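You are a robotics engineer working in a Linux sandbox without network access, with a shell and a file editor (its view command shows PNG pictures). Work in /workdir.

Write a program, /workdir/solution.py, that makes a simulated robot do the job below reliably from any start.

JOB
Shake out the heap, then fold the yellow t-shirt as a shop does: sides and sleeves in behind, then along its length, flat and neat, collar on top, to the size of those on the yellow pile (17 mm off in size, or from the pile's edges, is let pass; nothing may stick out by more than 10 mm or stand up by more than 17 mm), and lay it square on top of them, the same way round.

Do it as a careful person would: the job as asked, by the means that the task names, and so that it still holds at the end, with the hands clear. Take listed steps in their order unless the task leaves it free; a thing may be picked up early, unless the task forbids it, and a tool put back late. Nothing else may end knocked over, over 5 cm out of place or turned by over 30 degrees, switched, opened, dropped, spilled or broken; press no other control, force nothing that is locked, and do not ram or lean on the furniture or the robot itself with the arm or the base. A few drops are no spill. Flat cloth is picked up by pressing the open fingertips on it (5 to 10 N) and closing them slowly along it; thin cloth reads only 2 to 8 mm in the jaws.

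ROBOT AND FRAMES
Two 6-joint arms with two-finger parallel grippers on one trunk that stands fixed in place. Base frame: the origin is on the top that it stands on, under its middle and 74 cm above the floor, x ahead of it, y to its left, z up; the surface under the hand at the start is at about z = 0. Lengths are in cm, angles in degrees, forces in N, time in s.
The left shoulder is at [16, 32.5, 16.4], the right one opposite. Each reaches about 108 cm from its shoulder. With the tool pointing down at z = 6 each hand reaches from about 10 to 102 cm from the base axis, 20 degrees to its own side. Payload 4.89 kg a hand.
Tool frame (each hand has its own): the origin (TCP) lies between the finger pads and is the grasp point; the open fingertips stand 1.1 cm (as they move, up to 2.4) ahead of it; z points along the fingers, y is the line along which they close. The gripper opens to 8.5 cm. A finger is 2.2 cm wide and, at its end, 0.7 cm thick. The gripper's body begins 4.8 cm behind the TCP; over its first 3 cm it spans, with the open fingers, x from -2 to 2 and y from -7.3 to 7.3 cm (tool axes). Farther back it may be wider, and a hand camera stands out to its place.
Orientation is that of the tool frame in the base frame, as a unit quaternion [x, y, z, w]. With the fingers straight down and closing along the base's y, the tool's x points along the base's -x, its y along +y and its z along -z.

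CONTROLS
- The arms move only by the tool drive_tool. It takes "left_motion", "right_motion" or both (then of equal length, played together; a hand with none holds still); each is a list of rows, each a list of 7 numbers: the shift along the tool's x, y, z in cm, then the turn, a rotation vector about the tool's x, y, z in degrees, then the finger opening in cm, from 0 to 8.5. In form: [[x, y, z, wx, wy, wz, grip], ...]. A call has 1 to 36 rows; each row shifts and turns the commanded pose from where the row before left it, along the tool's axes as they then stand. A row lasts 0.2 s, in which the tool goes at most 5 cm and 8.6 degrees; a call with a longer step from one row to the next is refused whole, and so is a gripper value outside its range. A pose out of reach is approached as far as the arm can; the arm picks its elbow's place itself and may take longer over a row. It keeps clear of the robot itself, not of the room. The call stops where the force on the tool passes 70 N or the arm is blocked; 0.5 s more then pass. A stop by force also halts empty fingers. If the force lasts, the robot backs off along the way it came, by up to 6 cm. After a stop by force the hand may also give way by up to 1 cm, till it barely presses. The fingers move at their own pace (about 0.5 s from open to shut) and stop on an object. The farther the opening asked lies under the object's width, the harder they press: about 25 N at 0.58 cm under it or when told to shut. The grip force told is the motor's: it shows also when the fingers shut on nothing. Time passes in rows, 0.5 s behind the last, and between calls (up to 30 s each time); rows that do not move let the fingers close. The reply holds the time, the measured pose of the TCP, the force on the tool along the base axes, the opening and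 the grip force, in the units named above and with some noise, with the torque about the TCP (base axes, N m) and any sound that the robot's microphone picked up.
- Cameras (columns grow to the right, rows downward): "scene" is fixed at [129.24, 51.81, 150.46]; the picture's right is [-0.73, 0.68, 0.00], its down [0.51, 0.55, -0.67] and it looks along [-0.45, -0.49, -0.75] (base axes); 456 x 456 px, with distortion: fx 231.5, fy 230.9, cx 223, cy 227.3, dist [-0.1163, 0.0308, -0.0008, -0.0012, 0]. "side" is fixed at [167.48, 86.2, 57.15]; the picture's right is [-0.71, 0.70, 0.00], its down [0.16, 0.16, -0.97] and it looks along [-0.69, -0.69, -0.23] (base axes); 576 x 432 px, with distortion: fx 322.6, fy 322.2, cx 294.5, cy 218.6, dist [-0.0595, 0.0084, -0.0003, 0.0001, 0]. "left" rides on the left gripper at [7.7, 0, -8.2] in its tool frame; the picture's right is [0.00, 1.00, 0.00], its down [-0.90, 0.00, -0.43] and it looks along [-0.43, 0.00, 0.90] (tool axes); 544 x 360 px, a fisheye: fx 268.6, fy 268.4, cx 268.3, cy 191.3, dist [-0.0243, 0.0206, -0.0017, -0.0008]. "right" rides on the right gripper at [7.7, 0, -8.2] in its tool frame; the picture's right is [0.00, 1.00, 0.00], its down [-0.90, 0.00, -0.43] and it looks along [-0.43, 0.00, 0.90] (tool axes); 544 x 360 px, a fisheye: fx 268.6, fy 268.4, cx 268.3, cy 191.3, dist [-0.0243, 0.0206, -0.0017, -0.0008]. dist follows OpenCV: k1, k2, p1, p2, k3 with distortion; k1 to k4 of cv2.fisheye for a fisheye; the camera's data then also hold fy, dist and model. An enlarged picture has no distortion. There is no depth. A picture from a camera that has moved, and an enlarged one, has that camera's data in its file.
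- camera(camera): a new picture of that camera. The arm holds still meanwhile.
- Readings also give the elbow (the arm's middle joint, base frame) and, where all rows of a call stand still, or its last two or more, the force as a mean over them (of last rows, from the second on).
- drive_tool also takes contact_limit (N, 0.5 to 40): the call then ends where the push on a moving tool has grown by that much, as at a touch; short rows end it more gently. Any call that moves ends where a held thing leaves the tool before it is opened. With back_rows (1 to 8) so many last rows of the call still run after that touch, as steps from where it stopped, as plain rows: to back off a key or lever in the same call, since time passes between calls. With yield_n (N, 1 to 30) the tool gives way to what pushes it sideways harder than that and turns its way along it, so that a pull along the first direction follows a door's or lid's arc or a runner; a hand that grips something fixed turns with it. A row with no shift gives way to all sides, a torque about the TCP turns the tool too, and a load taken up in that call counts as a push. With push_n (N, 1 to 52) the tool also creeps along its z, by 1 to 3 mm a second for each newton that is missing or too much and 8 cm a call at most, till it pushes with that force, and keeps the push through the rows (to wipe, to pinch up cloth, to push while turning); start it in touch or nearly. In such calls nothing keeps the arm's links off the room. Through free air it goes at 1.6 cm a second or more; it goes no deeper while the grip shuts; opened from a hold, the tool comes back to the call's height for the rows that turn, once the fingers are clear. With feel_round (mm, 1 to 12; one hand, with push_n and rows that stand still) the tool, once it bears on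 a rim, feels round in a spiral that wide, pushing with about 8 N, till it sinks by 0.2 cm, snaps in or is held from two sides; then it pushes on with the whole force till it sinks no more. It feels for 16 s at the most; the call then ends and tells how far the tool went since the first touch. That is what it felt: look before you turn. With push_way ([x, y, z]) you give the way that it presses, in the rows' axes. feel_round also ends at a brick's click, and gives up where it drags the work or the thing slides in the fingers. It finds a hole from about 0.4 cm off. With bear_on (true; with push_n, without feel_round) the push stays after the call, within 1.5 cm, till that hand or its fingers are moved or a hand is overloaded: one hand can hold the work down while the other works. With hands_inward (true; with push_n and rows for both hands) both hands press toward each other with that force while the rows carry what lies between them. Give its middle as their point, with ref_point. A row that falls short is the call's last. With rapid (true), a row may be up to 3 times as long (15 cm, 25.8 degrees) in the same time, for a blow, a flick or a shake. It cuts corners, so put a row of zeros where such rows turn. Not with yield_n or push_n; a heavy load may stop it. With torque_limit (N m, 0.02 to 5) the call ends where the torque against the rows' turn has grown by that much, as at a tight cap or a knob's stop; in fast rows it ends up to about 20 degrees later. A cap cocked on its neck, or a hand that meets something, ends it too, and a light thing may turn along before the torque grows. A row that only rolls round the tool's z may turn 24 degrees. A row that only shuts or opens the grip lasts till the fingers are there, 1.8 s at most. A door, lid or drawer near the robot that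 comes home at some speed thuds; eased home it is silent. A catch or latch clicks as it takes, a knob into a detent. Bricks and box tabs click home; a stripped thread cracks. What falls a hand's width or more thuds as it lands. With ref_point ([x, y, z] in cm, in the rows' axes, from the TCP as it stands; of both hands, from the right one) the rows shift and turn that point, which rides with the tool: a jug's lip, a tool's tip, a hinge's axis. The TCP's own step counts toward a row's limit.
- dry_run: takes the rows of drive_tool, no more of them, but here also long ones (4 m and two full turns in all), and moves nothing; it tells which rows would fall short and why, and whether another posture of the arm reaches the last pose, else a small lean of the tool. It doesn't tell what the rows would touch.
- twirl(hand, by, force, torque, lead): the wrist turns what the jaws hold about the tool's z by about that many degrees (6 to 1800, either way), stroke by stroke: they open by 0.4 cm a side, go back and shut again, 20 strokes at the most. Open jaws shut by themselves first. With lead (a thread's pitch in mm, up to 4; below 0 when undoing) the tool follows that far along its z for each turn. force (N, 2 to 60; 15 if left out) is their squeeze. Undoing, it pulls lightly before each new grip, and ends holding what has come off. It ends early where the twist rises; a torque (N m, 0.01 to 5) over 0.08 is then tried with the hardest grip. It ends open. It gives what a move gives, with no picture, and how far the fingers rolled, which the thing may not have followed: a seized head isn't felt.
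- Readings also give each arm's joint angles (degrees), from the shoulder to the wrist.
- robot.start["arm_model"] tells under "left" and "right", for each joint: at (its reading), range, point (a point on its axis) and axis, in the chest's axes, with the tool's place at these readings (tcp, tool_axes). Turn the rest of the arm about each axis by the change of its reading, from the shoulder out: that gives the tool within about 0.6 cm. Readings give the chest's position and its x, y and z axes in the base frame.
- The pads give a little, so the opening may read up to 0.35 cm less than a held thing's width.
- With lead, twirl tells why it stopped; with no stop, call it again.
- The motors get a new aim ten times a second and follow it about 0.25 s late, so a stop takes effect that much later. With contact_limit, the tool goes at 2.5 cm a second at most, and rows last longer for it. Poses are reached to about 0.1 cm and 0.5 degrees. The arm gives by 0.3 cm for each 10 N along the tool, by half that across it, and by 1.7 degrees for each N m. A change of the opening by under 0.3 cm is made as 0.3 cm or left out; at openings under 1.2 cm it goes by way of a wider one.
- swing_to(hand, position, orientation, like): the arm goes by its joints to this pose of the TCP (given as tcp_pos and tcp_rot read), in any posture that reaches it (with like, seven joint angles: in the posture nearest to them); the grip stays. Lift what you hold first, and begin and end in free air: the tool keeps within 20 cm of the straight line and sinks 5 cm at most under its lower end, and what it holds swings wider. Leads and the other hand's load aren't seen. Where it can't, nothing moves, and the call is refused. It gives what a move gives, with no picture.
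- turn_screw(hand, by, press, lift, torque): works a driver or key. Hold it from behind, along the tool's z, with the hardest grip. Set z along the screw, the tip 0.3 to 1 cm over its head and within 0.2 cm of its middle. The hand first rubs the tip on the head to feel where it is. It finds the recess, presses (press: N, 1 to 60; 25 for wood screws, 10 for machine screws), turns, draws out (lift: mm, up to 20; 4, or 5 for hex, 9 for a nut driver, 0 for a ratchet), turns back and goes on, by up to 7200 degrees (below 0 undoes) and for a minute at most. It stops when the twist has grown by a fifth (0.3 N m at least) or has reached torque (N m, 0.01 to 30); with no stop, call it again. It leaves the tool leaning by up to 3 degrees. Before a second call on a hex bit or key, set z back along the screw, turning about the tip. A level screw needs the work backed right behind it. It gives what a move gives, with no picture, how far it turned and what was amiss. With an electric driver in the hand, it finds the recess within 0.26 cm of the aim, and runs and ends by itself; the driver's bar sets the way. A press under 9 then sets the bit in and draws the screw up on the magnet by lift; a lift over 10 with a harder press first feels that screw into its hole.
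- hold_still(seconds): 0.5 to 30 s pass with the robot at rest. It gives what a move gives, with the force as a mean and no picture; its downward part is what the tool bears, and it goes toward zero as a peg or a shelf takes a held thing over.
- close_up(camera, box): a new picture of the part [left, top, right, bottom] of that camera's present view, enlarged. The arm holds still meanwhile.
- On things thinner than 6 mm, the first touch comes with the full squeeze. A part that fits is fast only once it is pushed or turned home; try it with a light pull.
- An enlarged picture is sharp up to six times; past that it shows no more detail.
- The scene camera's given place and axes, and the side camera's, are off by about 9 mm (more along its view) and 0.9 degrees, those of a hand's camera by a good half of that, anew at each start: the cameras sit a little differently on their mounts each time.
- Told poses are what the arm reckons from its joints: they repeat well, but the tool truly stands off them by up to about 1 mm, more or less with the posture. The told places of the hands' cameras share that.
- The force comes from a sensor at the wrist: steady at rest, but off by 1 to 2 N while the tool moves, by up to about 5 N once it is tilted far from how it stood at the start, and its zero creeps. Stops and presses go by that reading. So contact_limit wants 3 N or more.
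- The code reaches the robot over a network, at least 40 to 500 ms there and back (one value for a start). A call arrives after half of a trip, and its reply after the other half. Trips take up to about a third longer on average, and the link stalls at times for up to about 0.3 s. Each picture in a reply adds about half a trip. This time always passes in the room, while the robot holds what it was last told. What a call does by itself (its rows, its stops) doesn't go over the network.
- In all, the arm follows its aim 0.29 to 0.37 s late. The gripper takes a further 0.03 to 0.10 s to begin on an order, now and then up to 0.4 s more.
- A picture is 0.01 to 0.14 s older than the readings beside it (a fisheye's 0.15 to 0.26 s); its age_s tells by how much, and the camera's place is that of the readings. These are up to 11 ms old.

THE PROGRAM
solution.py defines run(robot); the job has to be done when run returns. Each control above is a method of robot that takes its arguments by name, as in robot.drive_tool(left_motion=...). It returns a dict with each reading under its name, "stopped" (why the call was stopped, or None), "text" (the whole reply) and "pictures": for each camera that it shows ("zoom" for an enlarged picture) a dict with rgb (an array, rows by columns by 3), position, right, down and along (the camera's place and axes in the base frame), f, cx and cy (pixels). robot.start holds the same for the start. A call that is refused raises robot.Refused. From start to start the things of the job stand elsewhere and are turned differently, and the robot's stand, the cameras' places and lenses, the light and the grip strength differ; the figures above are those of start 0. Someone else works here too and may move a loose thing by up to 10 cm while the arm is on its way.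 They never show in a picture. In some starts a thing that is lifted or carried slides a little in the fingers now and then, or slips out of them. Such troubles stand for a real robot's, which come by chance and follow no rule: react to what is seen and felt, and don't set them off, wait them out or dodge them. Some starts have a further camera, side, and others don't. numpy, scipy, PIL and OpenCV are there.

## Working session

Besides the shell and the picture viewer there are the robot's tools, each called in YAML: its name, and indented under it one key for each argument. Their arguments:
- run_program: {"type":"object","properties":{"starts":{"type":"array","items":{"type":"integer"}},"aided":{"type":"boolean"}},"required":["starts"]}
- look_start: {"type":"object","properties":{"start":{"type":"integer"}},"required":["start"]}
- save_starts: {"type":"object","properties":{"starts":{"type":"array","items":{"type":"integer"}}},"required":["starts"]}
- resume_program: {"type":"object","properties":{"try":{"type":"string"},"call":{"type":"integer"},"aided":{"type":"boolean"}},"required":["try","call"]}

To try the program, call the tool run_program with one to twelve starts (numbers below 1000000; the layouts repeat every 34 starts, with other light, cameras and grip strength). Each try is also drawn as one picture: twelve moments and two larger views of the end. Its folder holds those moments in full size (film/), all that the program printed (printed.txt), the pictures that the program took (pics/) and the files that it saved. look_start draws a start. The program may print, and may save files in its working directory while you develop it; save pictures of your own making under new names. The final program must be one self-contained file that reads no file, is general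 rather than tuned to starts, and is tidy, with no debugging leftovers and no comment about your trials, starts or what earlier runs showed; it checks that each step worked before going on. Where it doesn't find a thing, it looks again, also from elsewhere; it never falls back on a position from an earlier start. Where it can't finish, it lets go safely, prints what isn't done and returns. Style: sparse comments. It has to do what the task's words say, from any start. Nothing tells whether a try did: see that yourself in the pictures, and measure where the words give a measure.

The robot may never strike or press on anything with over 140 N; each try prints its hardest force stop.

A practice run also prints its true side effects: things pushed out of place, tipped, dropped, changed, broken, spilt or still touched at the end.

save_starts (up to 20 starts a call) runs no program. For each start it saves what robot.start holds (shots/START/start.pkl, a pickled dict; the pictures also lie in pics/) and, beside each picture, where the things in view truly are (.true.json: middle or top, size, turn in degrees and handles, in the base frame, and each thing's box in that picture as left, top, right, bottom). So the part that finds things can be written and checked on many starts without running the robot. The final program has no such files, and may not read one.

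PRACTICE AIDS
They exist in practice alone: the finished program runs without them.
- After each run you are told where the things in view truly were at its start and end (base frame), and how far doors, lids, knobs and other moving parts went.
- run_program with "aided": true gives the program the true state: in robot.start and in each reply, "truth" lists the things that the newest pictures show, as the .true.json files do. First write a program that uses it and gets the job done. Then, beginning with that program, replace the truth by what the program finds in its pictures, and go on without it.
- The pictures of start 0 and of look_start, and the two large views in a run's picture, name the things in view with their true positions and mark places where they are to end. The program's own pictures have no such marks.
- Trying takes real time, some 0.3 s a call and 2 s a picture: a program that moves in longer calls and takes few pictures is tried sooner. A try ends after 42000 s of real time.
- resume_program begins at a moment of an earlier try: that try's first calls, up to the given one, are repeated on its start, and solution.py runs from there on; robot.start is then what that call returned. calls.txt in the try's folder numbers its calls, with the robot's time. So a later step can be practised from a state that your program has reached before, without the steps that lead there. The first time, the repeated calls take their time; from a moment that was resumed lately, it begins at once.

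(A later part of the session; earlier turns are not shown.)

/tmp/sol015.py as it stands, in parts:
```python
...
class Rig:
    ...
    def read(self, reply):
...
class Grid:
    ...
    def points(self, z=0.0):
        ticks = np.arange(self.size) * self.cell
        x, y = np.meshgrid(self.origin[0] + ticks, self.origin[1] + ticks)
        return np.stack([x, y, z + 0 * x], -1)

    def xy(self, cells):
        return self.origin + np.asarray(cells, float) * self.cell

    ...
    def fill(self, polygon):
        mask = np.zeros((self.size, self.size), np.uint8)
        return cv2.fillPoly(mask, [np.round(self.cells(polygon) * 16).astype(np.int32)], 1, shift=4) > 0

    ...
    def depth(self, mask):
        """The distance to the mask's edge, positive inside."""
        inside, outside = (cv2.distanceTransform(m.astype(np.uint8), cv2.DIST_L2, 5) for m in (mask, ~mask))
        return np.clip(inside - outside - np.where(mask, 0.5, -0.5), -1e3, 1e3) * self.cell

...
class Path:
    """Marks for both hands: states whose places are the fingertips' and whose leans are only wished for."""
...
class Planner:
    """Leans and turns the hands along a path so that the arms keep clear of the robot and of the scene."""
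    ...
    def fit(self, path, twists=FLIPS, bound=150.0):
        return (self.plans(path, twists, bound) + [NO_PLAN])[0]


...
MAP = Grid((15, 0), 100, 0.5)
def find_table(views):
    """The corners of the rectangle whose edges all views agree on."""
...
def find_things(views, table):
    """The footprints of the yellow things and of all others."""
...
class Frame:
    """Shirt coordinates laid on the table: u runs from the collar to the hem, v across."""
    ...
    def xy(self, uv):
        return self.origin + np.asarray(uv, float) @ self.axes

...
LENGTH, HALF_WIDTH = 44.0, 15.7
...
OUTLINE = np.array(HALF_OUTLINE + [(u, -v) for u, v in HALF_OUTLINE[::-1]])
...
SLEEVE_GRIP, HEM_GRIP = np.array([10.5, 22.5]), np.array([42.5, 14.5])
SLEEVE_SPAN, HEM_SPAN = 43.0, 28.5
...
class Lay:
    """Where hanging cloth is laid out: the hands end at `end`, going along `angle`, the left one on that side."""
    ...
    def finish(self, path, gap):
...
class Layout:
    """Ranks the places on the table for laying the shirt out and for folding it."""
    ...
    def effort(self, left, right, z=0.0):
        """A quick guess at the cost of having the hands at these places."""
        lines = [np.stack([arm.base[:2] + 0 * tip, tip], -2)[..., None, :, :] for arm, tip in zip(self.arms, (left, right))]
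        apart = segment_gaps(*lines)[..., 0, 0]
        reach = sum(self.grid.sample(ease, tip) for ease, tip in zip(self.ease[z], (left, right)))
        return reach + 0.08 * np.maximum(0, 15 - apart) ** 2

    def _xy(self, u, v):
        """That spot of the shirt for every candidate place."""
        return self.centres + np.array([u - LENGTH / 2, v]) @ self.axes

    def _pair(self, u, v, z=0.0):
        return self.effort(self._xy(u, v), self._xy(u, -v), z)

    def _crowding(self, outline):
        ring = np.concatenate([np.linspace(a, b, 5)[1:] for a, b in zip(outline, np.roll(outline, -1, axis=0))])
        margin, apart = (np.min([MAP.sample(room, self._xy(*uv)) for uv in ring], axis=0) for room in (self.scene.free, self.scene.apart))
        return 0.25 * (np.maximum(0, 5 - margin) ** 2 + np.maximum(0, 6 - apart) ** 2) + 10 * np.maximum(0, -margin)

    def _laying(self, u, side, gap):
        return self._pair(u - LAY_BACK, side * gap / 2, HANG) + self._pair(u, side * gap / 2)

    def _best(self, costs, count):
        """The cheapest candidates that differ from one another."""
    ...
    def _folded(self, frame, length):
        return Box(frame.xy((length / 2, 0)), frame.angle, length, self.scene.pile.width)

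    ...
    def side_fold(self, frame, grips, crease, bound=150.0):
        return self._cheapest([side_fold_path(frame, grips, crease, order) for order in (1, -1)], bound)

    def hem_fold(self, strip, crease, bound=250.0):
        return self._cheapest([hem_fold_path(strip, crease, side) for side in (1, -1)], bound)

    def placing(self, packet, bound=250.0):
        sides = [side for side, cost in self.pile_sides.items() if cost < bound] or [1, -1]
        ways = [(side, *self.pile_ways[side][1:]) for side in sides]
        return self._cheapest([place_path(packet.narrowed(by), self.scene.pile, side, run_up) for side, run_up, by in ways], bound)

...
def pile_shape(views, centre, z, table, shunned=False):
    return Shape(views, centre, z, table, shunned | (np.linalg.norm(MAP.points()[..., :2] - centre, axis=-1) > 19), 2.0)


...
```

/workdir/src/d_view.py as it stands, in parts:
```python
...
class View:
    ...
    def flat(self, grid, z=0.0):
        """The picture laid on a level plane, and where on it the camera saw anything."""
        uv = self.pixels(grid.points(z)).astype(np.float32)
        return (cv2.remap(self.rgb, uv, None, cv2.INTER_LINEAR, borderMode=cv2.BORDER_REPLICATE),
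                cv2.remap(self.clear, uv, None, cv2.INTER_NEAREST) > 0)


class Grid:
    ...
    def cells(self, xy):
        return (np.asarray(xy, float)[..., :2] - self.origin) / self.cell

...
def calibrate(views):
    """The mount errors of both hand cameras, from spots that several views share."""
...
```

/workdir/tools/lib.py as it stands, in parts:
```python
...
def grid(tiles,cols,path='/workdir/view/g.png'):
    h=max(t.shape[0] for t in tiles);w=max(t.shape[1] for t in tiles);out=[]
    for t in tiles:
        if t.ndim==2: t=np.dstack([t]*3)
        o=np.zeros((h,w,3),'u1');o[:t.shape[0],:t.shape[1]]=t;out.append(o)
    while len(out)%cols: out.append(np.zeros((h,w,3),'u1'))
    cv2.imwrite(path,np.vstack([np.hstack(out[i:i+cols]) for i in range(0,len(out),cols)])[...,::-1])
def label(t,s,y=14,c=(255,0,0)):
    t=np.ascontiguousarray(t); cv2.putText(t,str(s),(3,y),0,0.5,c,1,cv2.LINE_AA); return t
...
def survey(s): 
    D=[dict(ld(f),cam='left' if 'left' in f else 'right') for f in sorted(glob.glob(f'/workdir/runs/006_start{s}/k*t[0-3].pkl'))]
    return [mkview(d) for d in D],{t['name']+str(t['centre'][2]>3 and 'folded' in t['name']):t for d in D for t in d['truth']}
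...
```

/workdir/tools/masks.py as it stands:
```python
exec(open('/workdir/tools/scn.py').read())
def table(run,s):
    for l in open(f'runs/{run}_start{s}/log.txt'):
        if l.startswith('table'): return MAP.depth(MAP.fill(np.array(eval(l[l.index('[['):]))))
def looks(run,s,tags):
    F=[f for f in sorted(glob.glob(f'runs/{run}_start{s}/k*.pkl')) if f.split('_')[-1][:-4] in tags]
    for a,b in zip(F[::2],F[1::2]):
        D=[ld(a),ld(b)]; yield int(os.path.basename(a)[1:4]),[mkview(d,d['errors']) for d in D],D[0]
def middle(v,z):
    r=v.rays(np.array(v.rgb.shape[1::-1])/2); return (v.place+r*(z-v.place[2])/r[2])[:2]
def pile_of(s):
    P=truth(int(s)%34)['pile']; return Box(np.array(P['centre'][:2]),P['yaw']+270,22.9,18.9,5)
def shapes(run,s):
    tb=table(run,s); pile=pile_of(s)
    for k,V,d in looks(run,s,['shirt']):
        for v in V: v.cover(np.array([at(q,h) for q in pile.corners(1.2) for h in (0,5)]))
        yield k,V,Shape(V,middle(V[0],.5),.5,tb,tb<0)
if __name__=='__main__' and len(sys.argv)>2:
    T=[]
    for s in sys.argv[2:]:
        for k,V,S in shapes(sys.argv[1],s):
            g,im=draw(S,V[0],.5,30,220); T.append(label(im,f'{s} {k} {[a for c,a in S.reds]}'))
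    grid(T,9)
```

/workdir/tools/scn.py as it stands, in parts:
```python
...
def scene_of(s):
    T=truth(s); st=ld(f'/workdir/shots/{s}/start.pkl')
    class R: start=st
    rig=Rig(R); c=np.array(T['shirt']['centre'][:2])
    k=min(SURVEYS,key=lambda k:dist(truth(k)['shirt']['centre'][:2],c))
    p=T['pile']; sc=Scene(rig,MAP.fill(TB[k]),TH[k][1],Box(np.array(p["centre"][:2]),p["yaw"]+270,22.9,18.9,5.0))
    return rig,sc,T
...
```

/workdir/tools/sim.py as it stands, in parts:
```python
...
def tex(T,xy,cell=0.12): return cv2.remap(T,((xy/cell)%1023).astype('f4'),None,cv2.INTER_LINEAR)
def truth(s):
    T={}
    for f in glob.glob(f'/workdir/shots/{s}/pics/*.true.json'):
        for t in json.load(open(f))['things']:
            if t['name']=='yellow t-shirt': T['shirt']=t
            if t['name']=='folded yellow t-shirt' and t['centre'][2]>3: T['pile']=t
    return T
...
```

```bash
cd /workdir; cat tools/lib.py | head -60; cat src/b_kin.py; ls shots/28 shots/28/pics; python - <<'E'
import json,glob
for s in (28,32):
    for f in glob.glob(f'/workdir/shots/{s}/pics/*.true.json'):
        print(s,f.split('/')[-1],[(t['name'],t['centre']) for t in json.load(open(f))['things']])
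E
cat runs/006_start28/printed.txt | tail -20
```

```text
import glob,pickle,re,sys,os,json,time
for _f in sorted(glob.glob('/workdir/src/[a-y]_*.py')): exec(compile(open(_f).read(),_f,'exec'))
def ld(f): return pickle.load(open(f,'rb'))
def log(*a): print(*a)
def keep(*a): pass
np.set_printoptions(linewidth=200,suppress=True,precision=2)
def grid(tiles,cols,path='/workdir/view/g.png'):
    h=max(t.shape[0] for t in tiles);w=max(t.shape[1] for t in tiles);out=[]
    for t in tiles:
        if t.ndim==2: t=np.dstack([t]*3)
        o=np.zeros((h,w,3),'u1');o[:t.shape[0],:t.shape[1]]=t;out.append(o)
    while len(out)%cols: out.append(np.zeros((h,w,3),'u1'))
    cv2.imwrite(path,np.vstack([np.hstack(out[i:i+cols]) for i in range(0,len(out),cols)])[...,::-1])
def label(t,s,y=14,c=(255,0,0)):
    t=np.ascontiguousarray(t); cv2.putText(t,str(s),(3,y),0,0.5,c,1,cv2.LINE_AA); return t
class Stub:
    def __init__(s,state): s.state=state; s.arms=ARMS
ARMS=[Arm(ld('/workdir/shots/2/start.pkl'),h) for h in HANDS]
def mkview(d,errors=None):
    i=HANDS.index(d['cam']); v=View(d['pic'],i); v.hide(*blockers(ARMS,d['state'],i))
    if errors is not None: v.remount(errors[i])
    return v
SURVEYS=[0,1,2,9,12,15,17,18,20,27,28,32]
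def survey(s): 
    D=[dict(ld(f),cam='left' if 'left' in f else 'right') for f in sorted(glob.glob(f'/workdir/runs/006_start{s}/k*t[0-3].pkl'))]
    return [mkview(d) for d in D],{t['name']+str(t['centre'][2]>3 and 'folded' in t['name']):t for d in D for t in d['truth']}
def draw(S,V,z=0.3,half=32,px=320):
    g=Grid(S.centre,half,2*half/px); im=V.flat(g,z)[0].copy()
    for c,ar in S.reds: cv2.circle(im,tuple(int(x) for x in g.cells(c)),int((ar/3.14)**.5/g.cell),(0,0,255),1)
    cv2.polylines(im,[g.cells(S.rim).round().astype('i4')],True,(0,130,0)); return g,im


# ---------------------------------------------------------------- arm geometry

UPPER, FORE, OFFSET, WRIST, FLANGE = 42.5, 39.2, 13.4, 10.0, 24.2
MAST = np.array([[[0, 0, 0], [0, 0, 6]], [[-7, 0, 10], [4, 0, 10]], [[0, 0, 8], [-15, 0, 78]],
                 [[-13, 0, 78], [-13, 0, 90]]], float)
MAST_RADII = np.array([5.5, 4.5, 2.5, 6.0])
MAST_SLACK = np.array([0.5, 0.5, 1.0, 1.5, 2.0, 2.5, 2.5, 2.5, 2.5])
LINK_RADII = np.array([7.5, 7.5, 5.5, 6.0, 4.5, 4.2, 4.2, 4.2, 2.2, 2.5, 1.5])


def segment_gaps(a, b):
    """Distances between the segments a (..., m, 2, dim) and b (..., n, 2, dim), as (..., m, n)."""
    a, b = (np.moveaxis(x, (-2, -1), (0, 1)).astype(np.float32, order="C") for x in (a[..., :, None, :, :], b[..., None, :, :, :]))
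    u, v, w = a[1] - a[0], b[1] - b[0], [p - q for p, q in zip(a[0], b[0])]
    uu, vv, uv, uw, vw = (sum(p * q for p, q in zip(x, y)) for x, y in ((u, u), (v, v), (u, v), (u, w), (v, w)))
    s = np.clip((uv * vw - vv * uw) / np.maximum(uu * vv - uv * uv, 1e-3), 0, 1)
    t = np.clip((uv * s + vw) / (vv + 1e-6), 0, 1)
    s = np.clip((uv * t - uw) / (uu + 1e-6), 0, 1)
    return np.sqrt(sum((z + s * x - t * y) ** 2 for x, y, z in zip(u, v, w)))


class Arm:
    """Closed-form posture (elbow up) of one arm, with its links as capsules."""

    def __init__(self, start, hand):
        model = start["arm_model"][hand]
        self.base = np.array(model["point"][0]) + start["chest position"]
        self.side = model["axis"][0][2]
        self.limits = np.delete(np.array(model["range"]), 2, axis=0)

    def solve(self, pos, rot):
        """For arrays of poses: the joint angles, the links, and the room (cm) left by the arm's own limits."""
        x, y, z = rot[..., 0], rot[..., 1], rot[..., 2]
        wrist = pos - FLANGE * z
        d = wrist - self.base
        radius = np.hypot(d[..., 0], d[..., 1])
        az = np.arctan2(d[..., 1], d[..., 0]) - self.side * np.arcsin(np.minimum(OFFSET / (radius + 1e-9), 1))
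        out = np.stack([np.cos(az), np.sin(az), 0 * az], -1)
        across = self.side * np.cross(UP, out)
        axis5 = self.side * unit(np.cross(z, across))
        elbow_end = d - WRIST * axis5
        r, h = (elbow_end * out).sum(-1), elbow_end[..., 2]
        span = np.hypot(r, h)
        bend = np.arccos(np.clip((span ** 2 - UPPER ** 2 - FORE ** 2) / (2 * UPPER * FORE), -1, 1))
        lift = np.arctan2(r, h) - np.arctan2(FORE * np.sin(bend), UPPER + FORE * np.cos(bend))
        joints = np.degrees(np.stack([
            self.side * ((az + np.pi) % (2 * np.pi) - np.pi), lift, bend,
            lift + bend + np.arctan2(axis5[..., 2], (axis5 * out).sum(-1)),
            np.arccos(np.clip((z * across).sum(-1), -1, 1)),
            self.side * np.arctan2((axis5 * y).sum(-1), -(axis5 * x).sum(-1))], -1))
        base = self.base + 0 * pos
        elbow = base + UPPER * (np.sin(lift)[..., None] * out + np.cos(lift)[..., None] * UP)
        knuckle = wrist - WRIST * axis5
        lens = pos + 7.7 * x - 9.0 * z
        links = np.stack([np.stack(ends, -2) for ends in (
            (base - 16 * UP, base + UP), (base, base + 15 * across), (base + 13.8 * across, elbow + 13.8 * across),
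            (elbow + 15 * across, elbow + across), (elbow + 0.7 * across, knuckle - 12.7 * across),
            (knuckle - 14 * across, knuckle), (knuckle - 1.5 * axis5, wrist), (wrist - 1.5 * z, pos - 10 * z),
            (lens - 2 * y, lens + 2 * y), (pos - 6 * z - 4.5 * y, pos - 6 * z + 4.5 * y), (pos - 4 * z, pos + z))], -3)
        joint_room = np.minimum(joints - self.limits[:, 0], self.limits[:, 1] - joints)
        joint_room[..., 4] = np.minimum(joints[..., 4], 180 - joints[..., 4]) - 15
        own = segment_gaps(links[..., :3, :, :], links[..., 5:, :, :]) - LINK_RADII[:3, None] - LINK_RADII[5:]
        hand = segment_gaps(links[..., 4:5, :, :], links[..., 8:, :, :]) - LINK_RADII[4] - LINK_RADII[8:]
        mast = segment_gaps(MAST, links[..., 2:, :, :]) - MAST_RADII[:, None] - LINK_RADII[2:] + MAST_SLACK
        room = np.minimum.reduce([joint_room.min(-1) / 2, UPPER + FORE - span, radius - OFFSET - 3,
                                  own.min((-1, -2)), hand.min((-1, -2)), mast.min((-1, -2))])
        return joints, links, room


def arms_gap(links_a, links_b):
    return (segment_gaps(links_a, links_b) - LINK_RADII[:, None] - LINK_RADII).min((-1, -2))


def arms_gaps(links_a, links_b, far=6.5):
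    """The gap for each of one arm's postures with each of the other's; wide gaps are not worked out."""
    means = [links.mean(0) for links in (links_a, links_b)]
    spread = [np.linalg.norm(links - mean, axis=-1).max((0, 2)) + LINK_RADII for links, mean in zip((links_a, links_b), means)]
    m, n = np.nonzero(segment_gaps(*means) - spread[0][:, None] - spread[1] < far)
    gaps = segment_gaps(links_a.swapaxes(0, 1)[m], links_b.swapaxes(0, 1)[n])
    return (gaps - (LINK_RADII[m] + LINK_RADII[n])[:, None, None]).min(0, initial=far)
shots/28:
pics
start.pkl

shots/28/pics:
000_left.json
000_left.png
000_left.true.json
000_right.json
000_right.png
000_right.true.json
000_scene.json
000_scene.png
000_scene.true.json
000_side.json
000_side.png
000_side.true.json
28 000_side.true.json [('yellow t-shirt', [14.8, 9.9, 3.2]), ('fern print tea towel', [31.4, 52.2, 2.9])]
28 000_scene.true.json [('yellow t-shirt', [14.8, 9.9, 3.2]), ('fern print tea towel', [31.4, 52.2, 2.9])]
28 000_right.true.json [('yellow t-shirt', [14.8, 9.9, 3.2]), ('fern print tea towel', [31.4, 52.2, 2.9])]
28 000_left.true.json [('yellow t-shirt', [14.8, 9.9, 3.2]), ('fern print tea towel', [31.4, 52.2, 2.9])]
32 000_side.true.json [('yellow t-shirt', [14.8, 9.9, 3.2]), ('fern print tea towel', [31.4, 52.2, 2.9])]
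32 000_scene.true.json [('yellow t-shirt', [14.8, 9.9, 3.2]), ('fern print tea towel', [31.4, 52.2, 2.9])]
32 000_right.true.json [('yellow t-shirt', [14.8, 9.9, 3.2]), ('fern print tea towel', [31.4, 52.2, 2.9])]
32 000_left.true.json [('yellow t-shirt', [14.8, 9.9, 3.2]), ('fern print tea towel', [31.4, 52.2, 2.9])]
11.242687602061046
view0 t=2.6 real=6 l:[47.95, 26.04, 50.0] F[-0.3, 0.7, -0.1] w8.52 r:[47.91, -26.0, 50.02] F[-0.6, 0.4, -0.3] w8.52 
8.631738487996532
view1 t=5.6 real=17 l:[42.09, 25.98, 47.95] F[0.4, 0.1, -2.1] w8.52 r:[42.06, -26.0, 47.97] F[0.3, 0.4, 0.4] w8.52 
10.910092871856182
view2 t=8.9 real=30 l:[21.9, 18.07, 47.98] F[1.2, 1.1, 0.6] w8.52 r:[22.03, -17.99, 48.01] F[0.5, 0.7, -3.0] w8.52 
16.529578648127348
view3 t=12.2 real=42 l:[45.06, 25.06, 45.02] F[0.1, -0.3, 0.9] w8.52 r:[44.99, -24.93, 45.04] F[-0.8, 0.9, -0.4] w8.52 
left hand would fall short: row 27, 28, 29, 30 (row 27: the arm would meet the robot's body; short by 0.5 cm and 0.0 degrees; no clear posture reaches the last pose from here; it does with the tool turned by [3.0, 15.0, 1.0] degrees about the base axes)
right hand would fall short: row 22, 23, 24, 25, 26, 27, 28, 29, 30 (row 22: the arm would meet the robot's body; short by 1.3 cm and 1.0 degrees; no clear posture reaches the last pose from here; it does with the tool turned by [15.0, -3.0, 0.0] degrees about the base axes)
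every row is in reach
```

```bash
cd /workdir; cat > /tmp/dv.py <<'E'
exec(open('/workdir/tools/lib.py').read())
tiles=[]
for s in (28,32,12,20):
    V,T=survey(s)
    err=calibrate(V)
    acc=np.zeros((MAP.size,MAP.size,3));n=np.zeros((MAP.size,MAP.size,1))
    L=[]
    for v in V:
        rgb,seen=v.flat(MAP,2.0); L.append(np.where(seen[...,None],rgb,np.nan))
    im=np.nan_to_num(np.nanmedian(L,0)).astype('u1')
    im=cv2.resize(im,None,fx=1.5,fy=1.5)
    for p in [(0,0),(6,42),(6,-42)]: cv2.circle(im,tuple(int(x*1.5) for x in MAP.cells(np.array(p,float))),25 if p[0] else 18,(255,0,0),1)
    tiles.append(label(im,s)); print(s,{k:(t['centre'],t.get('yaw')) for k,t in T.items()})
grid(tiles,2)
E
OMP_NUM_THREADS=1 python /tmp/dv.py 2>&1 | grep -v -i warn; sed -n 1,60p src/d_view.py
```

```text
  im=np.nan_to_num(np.nanmedian(L,0)).astype('u1')
calibration 3876 2580 17 0.0009 [ 0.19 -0.29  0.7   0.06  0.28 -0.27 -0.14  0.66  0.84  0.27 -0.06 -0.03]
28 {'yellow t-shirtFalse': ([14.8, 9.9, 3.2], None)}
calibration 4706 3107 25 0.0008 [ 0.38  0.28  1.07  0.08 -0.43 -0.05  0.1  -0.22  0.56  0.2  -0.02 -0.76]
32 {'yellow t-shirtFalse': ([14.8, 9.9, 3.2], None)}
calibration 3085 2094 39 0.0009 [ 0.31 -0.19  0.32 -0.1  -0.19 -0.3  -0.55 -0.21 -0.12  0.63  0.31 -0.26]
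12 {'yellow t-shirtFalse': ([4.3, 15.7, 3.2], None)}
calibration 3222 2263 16 0.0011 [ 0.8   0.63  1.11  0.16  0.02 -0.69 -0.15  0.24 -1.06 -0.53  0.18 -0.1 ]
20 {'yellow t-shirtFalse': ([-3.6, 24.6, 3.2], None)}


# ---------------------------------------------------------------- pictures

class View:
    """A picture with its camera's place and lens."""

    def __init__(self, picture, hand=None):
        self.rgb = np.ascontiguousarray(picture["rgb"])
        self.hand = hand
        self.told_place = np.array(picture["position"], float)
        self.told_axes = np.array([picture[k] for k in ("right", "down", "along")], float)
        self.place, self.axes = self.told_place, self.told_axes
        self.focal = np.array([picture["f"], picture.get("fy", picture["f"])])
        self.centre = np.array([picture["cx"], picture["cy"]])
        self.fisheye = picture["dist"] if picture.get("model") == "fisheye" else None
        self.clear = np.ones(self.rgb.shape[:2], np.uint8)

    def remount(self, error):
        """Corrects the told pose by the mount's shift (cm) and turn (degrees), in the camera's axes."""
        self.place = self.told_place + error[:3] @ self.told_axes
        self.axes = Rotation.from_rotvec(error[3:], degrees=True).as_matrix() @ self.told_axes

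    def hide(self, links, radii):
        """Marks the pixels that these capsules cover."""
        height, width = self.clear.shape
        rays = self.rays(np.stack(np.meshgrid(np.arange(2, width, 5), np.arange(2, height, 5)), -1))
        length = np.minimum(self.place[2] / np.maximum(-rays[..., 2:], 1e-3), 200)
        sight = np.stack([self.place + rays, self.place + rays * length], -2)
        free = ((segment_gaps(sight, links) > radii).all(-1) & (rays @ self.axes[2] > 0.5)).astype(np.uint8)
        self.clear = cv2.resize(cv2.erode(free, np.ones((3, 3))), (width, height), interpolation=cv2.INTER_NEAREST)

    def cover(self, corners):
        """Marks the pixels that a box with these corners covers."""
        local = (corners - self.place) @ self.axes.T
        if (local[:, 2] > 5).all():
            cv2.fillConvexPoly(self.clear, hull(self.project(local)).round().astype(np.int32), 0)

    def _bend(self, angle):
        return angle * (1 + sum(k * angle ** (2 * n + 2) for n, k in enumerate(self.fisheye)))

    def pixels(self, points):
        return self.project((np.asarray(points, float) - self.place) @ self.axes.T)

    def project(self, local):
        off = np.maximum(np.hypot(local[..., 0], local[..., 1]), 1e-9)
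        angle = np.minimum(np.arctan2(off, local[..., 2]), 1.45)
        scale = (np.tan(angle) if self.fisheye is None else self._bend(angle)) / off
        return self.centre + self.focal * local[..., :2] * scale[..., None]

    def rays(self, pixels):
        flat = (np.asarray(pixels, float) - self.centre) / self.focal
        off = np.maximum(np.linalg.norm(flat, axis=-1), 1e-9)
        if self.fisheye is None:
            angle = np.arctan(off)
        else:
            angles = np.linspace(0, 1.45, 300)
            angle = np.interp(off, self._bend(angles), angles)
        return np.concatenate([flat * (np.sin(angle) / off)[..., None], np.cos(angle)[..., None]], -1) @ self.axes
```

View /workdir/view/g.png

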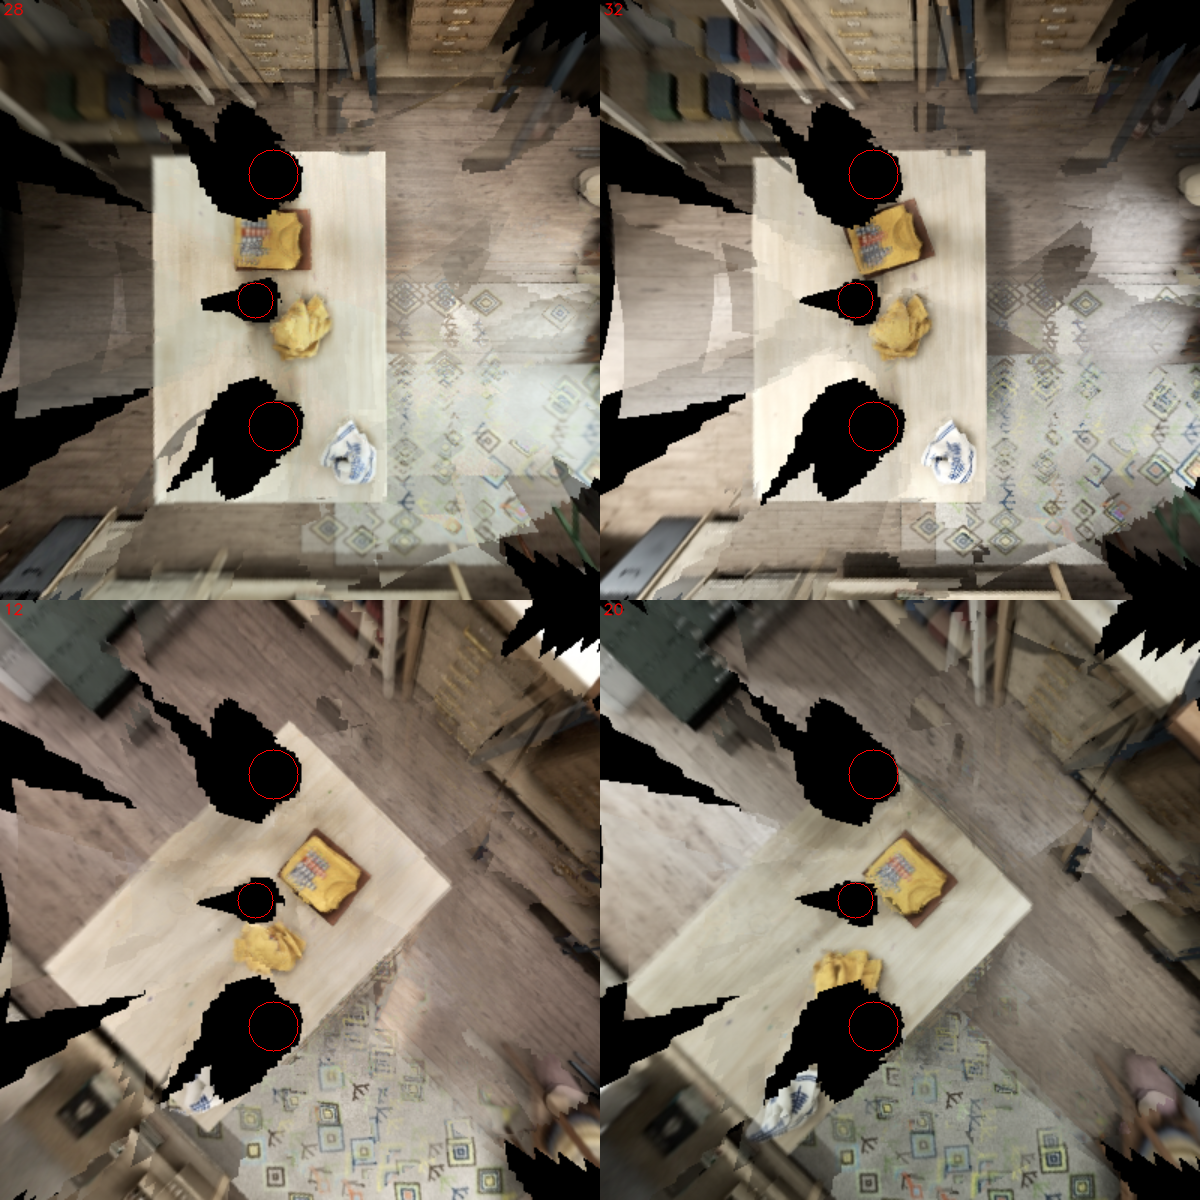

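```bash
cd /workdir; cat tools/fin.py tools/strips.py; OMP_NUM_THREADS=1 python tools/strips.py 015 1 2 4 5 9 19 2>&1 | tail -30
```

```text
"""fin.py RUN starts: final views with the true pile outline, relief and side snaps"""
import sys; ARGS=sys.argv[1:]; sys.argv=sys.argv[:1]
exec(open('/workdir/tools/masks.py').read())
run=ARGS[0]; T=[]; PX=330
for s in ARGS[1:]:
    P=pile_of(s); row=[]
    for k,V,d in looks(run,s,['final']):
        g=Grid((11.45,0),16.5,33/PX); uv=g.points()[...,:2]
        class GG(Grid):
            def points(self,z=0.0): return np.dstack([P.xy(uv),z+0*uv[...,0]])
        gg=GG((11.45,0),16.5,33/PX); H=relief(V,gg,np.arange(0,12,.2))
        im=cv2.remap(V[0].rgb,V[0].pixels(gg.points(6.5)).astype('f4'),None,1)
        hm=cv2.applyColorMap(np.clip((H-4.5)*255/6,0,255).astype('u1'),cv2.COLORMAP_JET)[...,::-1].copy()
        for I in (im,hm): cv2.polylines(I,[g.cells(P.uv(P.corners())).round().astype('i4')],True,(0,0,255) if I is im else (255,255,255))
        ins=(abs(uv[...,0]-11.45)<9.5)&(abs(uv[...,1])<7.5)
        print(s,k,'relief p10/50/90/99',np.percentile(H[ins],[10,50,90,99]).round(1))
        row+=[label(im,f'{s} k{k}'),hm]
    for f in sorted(glob.glob(f'runs/{run}_start{s}/k*side-*.pkl')):
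        im=ld(f)['pic']['rgb']; row.append(label(cv2.resize(im,(PX,int(PX*im.shape[0]/im.shape[1])))[:PX],f.split('side-')[1][:-4]))
    T+=row+[np.zeros((PX,PX,3),'u1')]*(-len(row)%5)
grid(T,5)
"""strips.py RUN starts: flat shirt, after each fold, in the shirt's own frame"""
import sys; ARGS=sys.argv[1:]; sys.argv=sys.argv[:1]
exec(open('/workdir/tools/masks.py').read())
run=ARGS[0]; T=[]; C=0.16
for s in ARGS[1:]:
    t=open(f'runs/{run}_start{s}/log.txt').read(); m=re.search(r'side 1 frame \[ *([-\d.]+) +([-\d.]+) *\] ([-\d.]+)',t)
    if not m: continue
    F=Frame((float(m[1]),float(m[2])),float(m[3])); k0=int(re.findall(r'\n +(\d+) shirt',t[:m.start()])[-2]) if ' shirt [[' in t else None
    L=list(looks(run,s,['shirt'])); L=[l for l in L if l[0]>=k0] if k0 else L[-4:]
    L=L[:1]+L[1:2]+L[-2:]
    for j,(k,V,d) in enumerate(L):
        w=26 if j<1 else 13; lo,hi=(-26,26) if j==0 else (-26,13) if j==1 else (-13,13)
        uv=np.stack(np.meshgrid(np.arange(-3,47,C),np.arange(lo,hi,C),indexing='ij'),-1)
        im=cv2.remap(V[0].rgb,V[0].pixels(np.dstack([F.xy(uv),0.8+0*uv[...,0]])).astype('f4'),None,1)
        for v in (-9.45,9.45): im[::4,int((v-lo)/C)]=(0,0,255)
        L[j]=label(im,f'{s} k{k}')
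    T.append(np.hstack(L))
grid(T,2)
```

View /workdir/view/g.png

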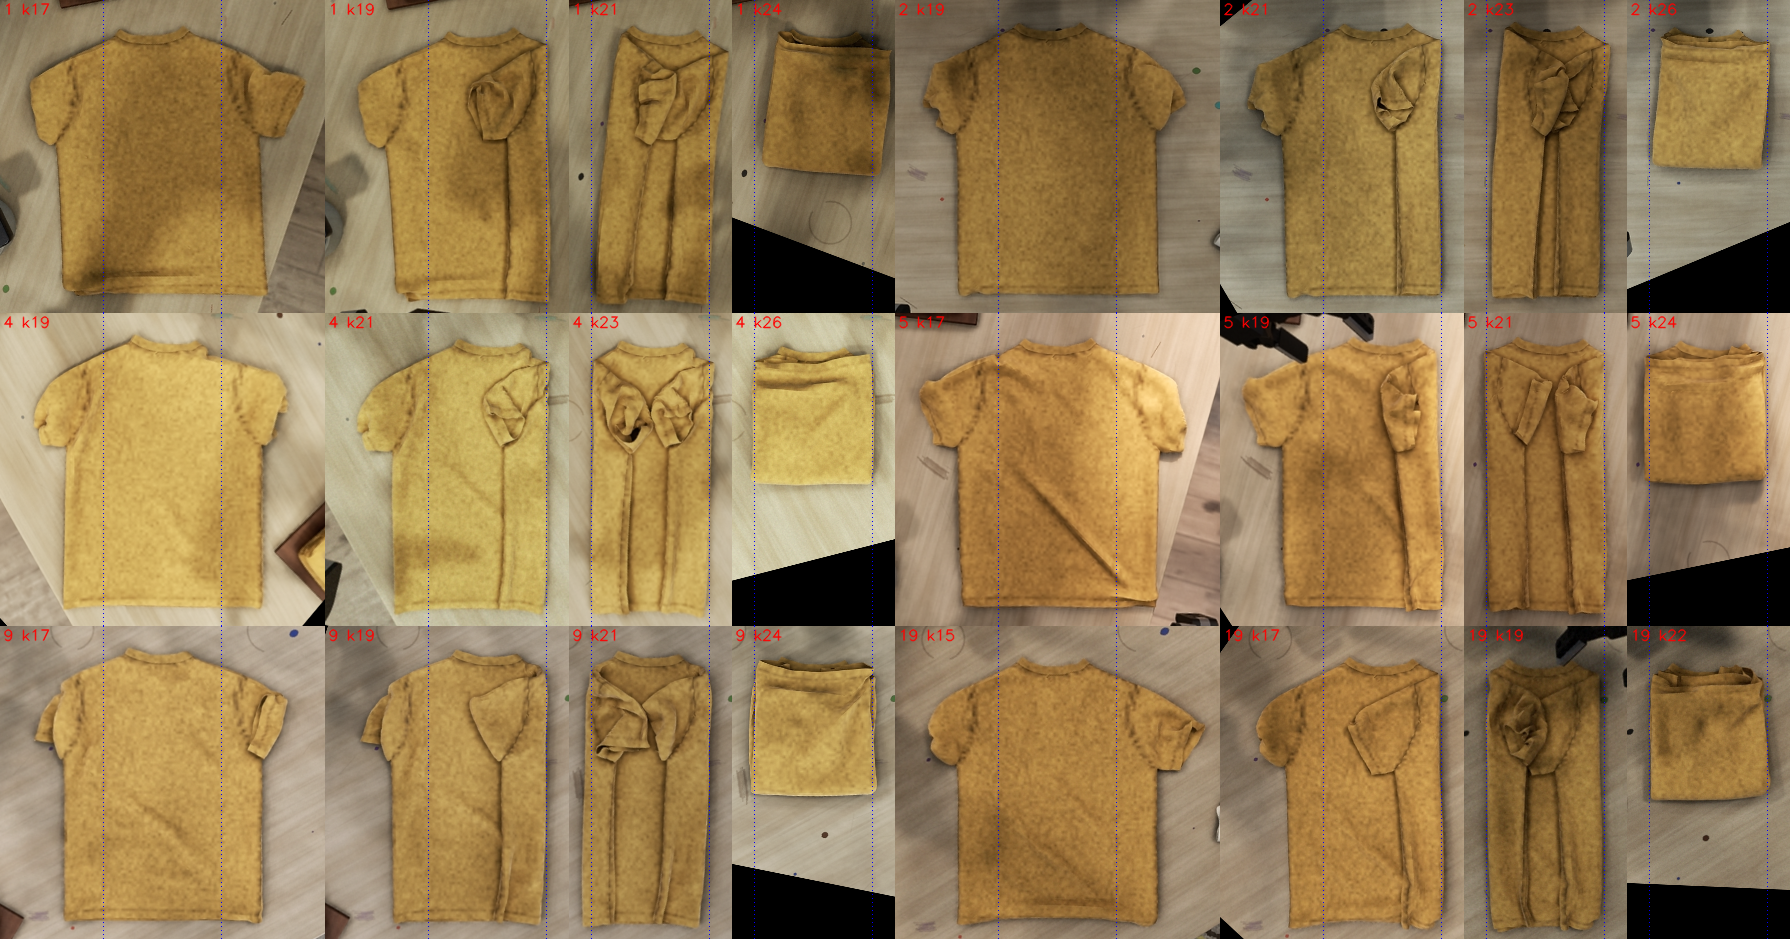

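```bash
cd /workdir; cat > /tmp/dp.py <<'E'
exec(open('/workdir/tools/lib.py').read())
for s in (28,32):
    V,T=survey(s); err=calibrate(V); table=MAP.fill(find_table(V)); y,o=find_things(V,table)
    for m in y:
        c=MAP.points()[m][:,:2].mean(0); print(s,c,m.sum()/4)
        if m.sum()/4>330:
            sh=pile_shape(V,c,3.8,MAP.depth(table)); print(cv2.minAreaRect(sh.rim.astype('f4')),sh.red)
E
OMP_NUM_THREADS=1 python /tmp/dp.py
```

```text
calibration 3876 2580 17 0.0009 [ 0.19 -0.29  0.7   0.06  0.28 -0.27 -0.14  0.66  0.84  0.27 -0.06 -0.03]
table 231.0937762260437 [[-36.0, -51.0], [44.0, -51.0], [44.0, 69.0], [-36.0, 69.0]]
28 [  4.88 -20.28] 372.25
((5.682806015014648, -19.880390167236328), (19.999996185302734, 18.399995803833008), -0.0) None
28 [15.07  9.84] 295.0
calibration 4706 3107 25 0.0008 [ 0.38  0.28  1.07  0.08 -0.43 -0.05  0.1  -0.22  0.56  0.2  -0.02 -0.76]
table 192.0546449124813 [[-36.0, -52.0], [44.0, -52.0], [44.0, 68.0], [-36.0, 68.0]]
32 [15.12  9.78] 286.25
32 [ 12.44 -20.21] 324.75
```

```bash
cd /workdir; python - <<'E'
import re
for f in ('tools/sim.py','tools/scn.py'):
    s=open(f).read()
    if 'HANDSET' not in s:
        s=s.replace("def truth(s):\n    T={}\n","HANDSET={28:dict(centre=[4.5,-20,4],yaw=-90),32:dict(centre=[10.5,-21,4],yaw=-108)}\ndef truth(s):\n    T={'pile':HANDSET[s]} if s in HANDSET else {}\n")
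        open(f,'w').write(s)
E
cat > /tmp/cd.py <<'E'
exec(open('/workdir/tools/scn.py').read())
for s in map(int,sys.argv[1:]):
    rig,sc,T=scene_of(s); t=time.time(); L=Layout(Planner(rig,sc)); print(s,'time',time.time()-t)
    crowd=L._crowding(OUTLINE - [[2, 0]] * (OUTLINE[:, :1] < 5))
    crease=9.45; side_c=0
    for flap in (1, -1):
        spots = [[L._xy(u, flap * across) for u, across in (grip, (grip[0], 2 * crease - grip[1]))] for grip in (SLEEVE_GRIP, HEM_GRIP)]
        side_c = side_c+np.minimum(*(sum(L.effort(*pair) for pair in zip(*spots[::order])) for order in (1, -1)))
    hemf=np.minimum(*(L._pair(LENGTH - 1, 7.7 * s) + L._pair(3, 7.7 * s) for s in (1, -1)))
    lay={sd:L._laying(HEM_GRIP[0], sd, HEM_SPAN) for sd in (1,-1)}
    tot=crowd+side_c+hemf+np.minimum(lay[1],lay[-1])
    for k in L._best(tot/4,6):
        F=Frame(L._xy(0,0)[k],L.angles[k]); sd=1 if lay[1][k]<lay[-1][k] else -1
        ly=Lay(F.xy((HEM_GRIP[0] - 1.3, 0)), F.angle, sd)
        print(L.centres[k],L.angles[k],'crowd %.0f side %.0f hem %.0f lay %.0f/%.0f'%(crowd[k],side_c[k],hemf[k],lay[1][k],lay[-1][k]),'| real lay %.0f'%L.planner.fit(ly.finish(Path(),HEM_SPAN)).cost,
          'sides',[round(L.side_fold(F,np.array([SLEEVE_GRIP,HEM_GRIP])*[1,f],f*9.45).cost,0) for f in (1,-1)],'hem %.0f'%L.hem_fold(L._folded(F,LENGTH),22.9).cost,'place %.0f'%L.placing(L._folded(F,21.9)).cost,flush=True)
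E
export OMP_NUM_THREADS=1; (python /tmp/cd.py 12 20 25 > /tmp/o1.txt 2>&1 &) ; python /tmp/cd.py 28 32 15 > /tmp/o2.txt 2>&1; sleep 15; cat /tmp/o1.txt /tmp/o2.txt
```

```text
layout {1: (np.float64(2.319156013613667), 6.0, 0.0), -1: (np.float64(3.4995792396362306), 6.0, 0.0)} {1: [], -1: []}
12 time 12.639789819717407
[-32.5  17.5] 225 crowd 0 side 2 hem 2 lay 35/1 | real lay inf sides [np.float64(2.0), np.float64(2.0)] hem inf place inf
[-25.  15.] 240 crowd 0 side 1 hem 3 lay 20/2 | real lay inf sides [np.float64(1.0), np.float64(2.0)] hem inf place inf
[-32.5  25. ] 210 crowd 0 side 2 hem 2 lay 56/2 | real lay inf sides [np.float64(3.0), inf] hem inf place inf
[-30.  15.] 150 crowd 1 side 6 hem 1 lay 48/1 | real lay 0 sides [np.float64(18.0), np.float64(19.0)] hem 3 place inf
[-30.   17.5] 45 crowd 0 side 5 hem 2 lay 2/118 | real lay inf sides [inf, np.float64(4.0)] hem inf place inf
[-25.   12.5] 45 crowd 0 side 5 hem 1 lay 3/115 | real lay inf sides [np.float64(5.0), np.float64(4.0)] hem inf place inf
layout {1: (np.float64(7.117284040560032), 6.0, 0.0), -1: (np.float64(5.96193460359157), 6.0, 0.0)} {1: [], -1: []}
20 time 14.620898962020874
[-30.   17.5] 225 crowd 0 side 1 hem 2 lay 26/1 | real lay inf sides [np.float64(16.0), np.float64(2.0)] hem inf place inf
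[-25.   12.5] 240 crowd 2 side 1 hem 2 lay 16/1 | real lay inf sides [np.float64(1.0), np.float64(1.0)] hem inf place inf
[-32.5  25. ] 210 crowd 0 side 2 hem 2 lay 56/2 | real lay inf sides [np.float64(3.0), inf] hem inf place inf
[-30.  15.] 150 crowd 1 side 6 hem 1 lay 48/1 | real lay 0 sides [np.float64(18.0), np.float64(19.0)] hem 3 place inf
[-37.5  20. ] 225 crowd 3 side 2 hem 2 lay 94/2 | real lay inf sides [np.float64(1.0), inf] hem inf place inf
[-22.5  20. ] 225 crowd 1 side 4 hem 2 lay 23/2 | real lay inf sides [np.float64(2.0), np.float64(4.0)] hem inf place inf
layout {1: (np.float64(28.214384980976543), 6.0, 0.0), -1: (inf, 3.0, 0.0)} {1: [([57.0, -2.0], 0, np.float64(8.7)), ([51.0, -12.0], -15, np.float64(13.2))], -1: [([35.0, -24.0], -90, np.float64(18.6)), ([23.0, -21.0], -105, np.float64(59.1))]}
25 time 44.93206334114075
[37.5 -2.5] 0 crowd 0 side 1 hem 0 lay 0/36 | real lay 0 sides [np.float64(3.0), np.float64(2.0)] hem 2 place 29
[32.5 -7.5] 345 crowd 1 side 1 hem 1 lay 0/26 | real lay 0 sides [np.float64(2.0), np.float64(7.0)] hem 3 place 29
[32.5  0. ] 330 crowd 0 side 1 hem 2 lay 1/21 | real lay 1 sides [np.float64(5.0), np.float64(2.0)] hem 13 place 29
[35. -5.] 75 crowd 0 side 1 hem 2 lay 1/7 | real lay 3 sides [np.float64(2.0), np.float64(2.0)] hem 205 place inf
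[37.5 -7.5] 285 crowd 1 side 3 hem 0 lay 1/13 | real lay 1 sides [np.float64(1.0), np.float64(15.0)] hem 4 place 29
[32.5  0. ] 120 crowd 0 side 2 hem 0 lay 19/2 | real lay 7 sides [np.float64(4.0), inf] hem 2 place inf
layout {1: (np.float64(10.479603565989088), 6.0, 0.0), -1: (np.float64(14.076786817048376), 6.0, 0.0)} {1: [], -1: []}
28 time 11.44348669052124
[20.  12.5] 300 crowd 27 side 3 hem 5 lay 2/7 | real lay 140 sides [np.float64(5.0), np.float64(60.0)] hem 15 place 18
[-17.5  10. ] 255 crowd 38 side 2 hem 4 lay 7/4 | real lay inf sides [np.float64(51.0), np.float64(2.0)] hem inf place inf
[10.  17.5] 165 crowd 31 side 7 hem 3 lay 45/9 | real lay inf sides [np.float64(18.0), inf] hem inf place inf
[-2.5 17.5] 150 crowd 24 side 11 hem 13 lay 98/3 | real lay inf sides [inf, np.float64(15.0)] hem inf place inf
[-2.5 20. ] 0 crowd 32 side 6 hem 5 lay 9/42 | real lay inf sides [np.float64(32.0), np.float64(5.0)] hem 23 place inf
[20.  12.5] 270 crowd 27 side 6 hem 8 lay 16/12 | real lay inf sides [np.float64(7.0), np.float64(140.0)] hem inf place 16
layout {1: (np.float64(7.012419134403197), 6.0, 0.0), -1: (np.float64(23.6741060349052), 6.0, 0.0)} {1: [], -1: []}
32 time 12.750019550323486
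[-17.5  10. ] 255 crowd 27 side 2 hem 4 lay 7/4 | real lay inf sides [np.float64(2.0), np.float64(2.0)] hem inf place inf
[22.5 15. ] 285 crowd 29 side 4 hem 5 lay 7/8 | real lay 69 sides [np.float64(5.0), np.float64(22.0)] hem inf place 13
[10.  17.5] 165 crowd 28 side 7 hem 3 lay 45/8 | real lay inf sides [np.float64(4.0), inf] hem inf place inf
[-2.5 17.5] 150 crowd 19 side 11 hem 13 lay 97/3 | real lay inf sides [inf, np.float64(15.0)] hem inf place inf
[-12.5  15. ] 240 crowd 37 side 5 hem 5 lay 11/3 | real lay inf sides [np.float64(2.0), np.float64(4.0)] hem inf place inf
[-2.5 20. ] 0 crowd 32 side 6 hem 5 lay 9/42 | real lay inf sides [np.float64(33.0), np.float64(5.0)] hem 23 place inf
layout {1: (np.float64(1.9662203338564377), 6.0, 0.0), -1: (np.float64(1.6968985117885582), 6.0, 0.0)} {1: [], -1: []}
15 time 12.848430395126343
[-32.5  17.5] 225 crowd 0 side 2 hem 2 lay 35/1 | real lay inf sides [np.float64(2.0), np.float64(2.0)] hem inf place inf
[-25.  15.] 240 crowd 0 side 1 hem 3 lay 20/2 | real lay inf sides [np.float64(1.0), np.float64(2.0)] hem inf place inf
[-32.5  25. ] 210 crowd 0 side 2 hem 2 lay 56/2 | real lay inf sides [np.float64(3.0), inf] hem inf place inf
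[-30.  15.] 150 crowd 1 side 6 hem 1 lay 48/1 | real lay 0 sides [np.float64(18.0), np.float64(19.0)] hem 3 place inf
[-30.   17.5] 45 crowd 0 side 5 hem 2 lay 2/118 | real lay inf sides [inf, np.float64(4.0)] hem inf place inf
[-25.   12.5] 45 crowd 0 side 5 hem 1 lay 3/115 | real lay inf sides [np.float64(6.0), np.float64(4.0)] hem inf place inf
```

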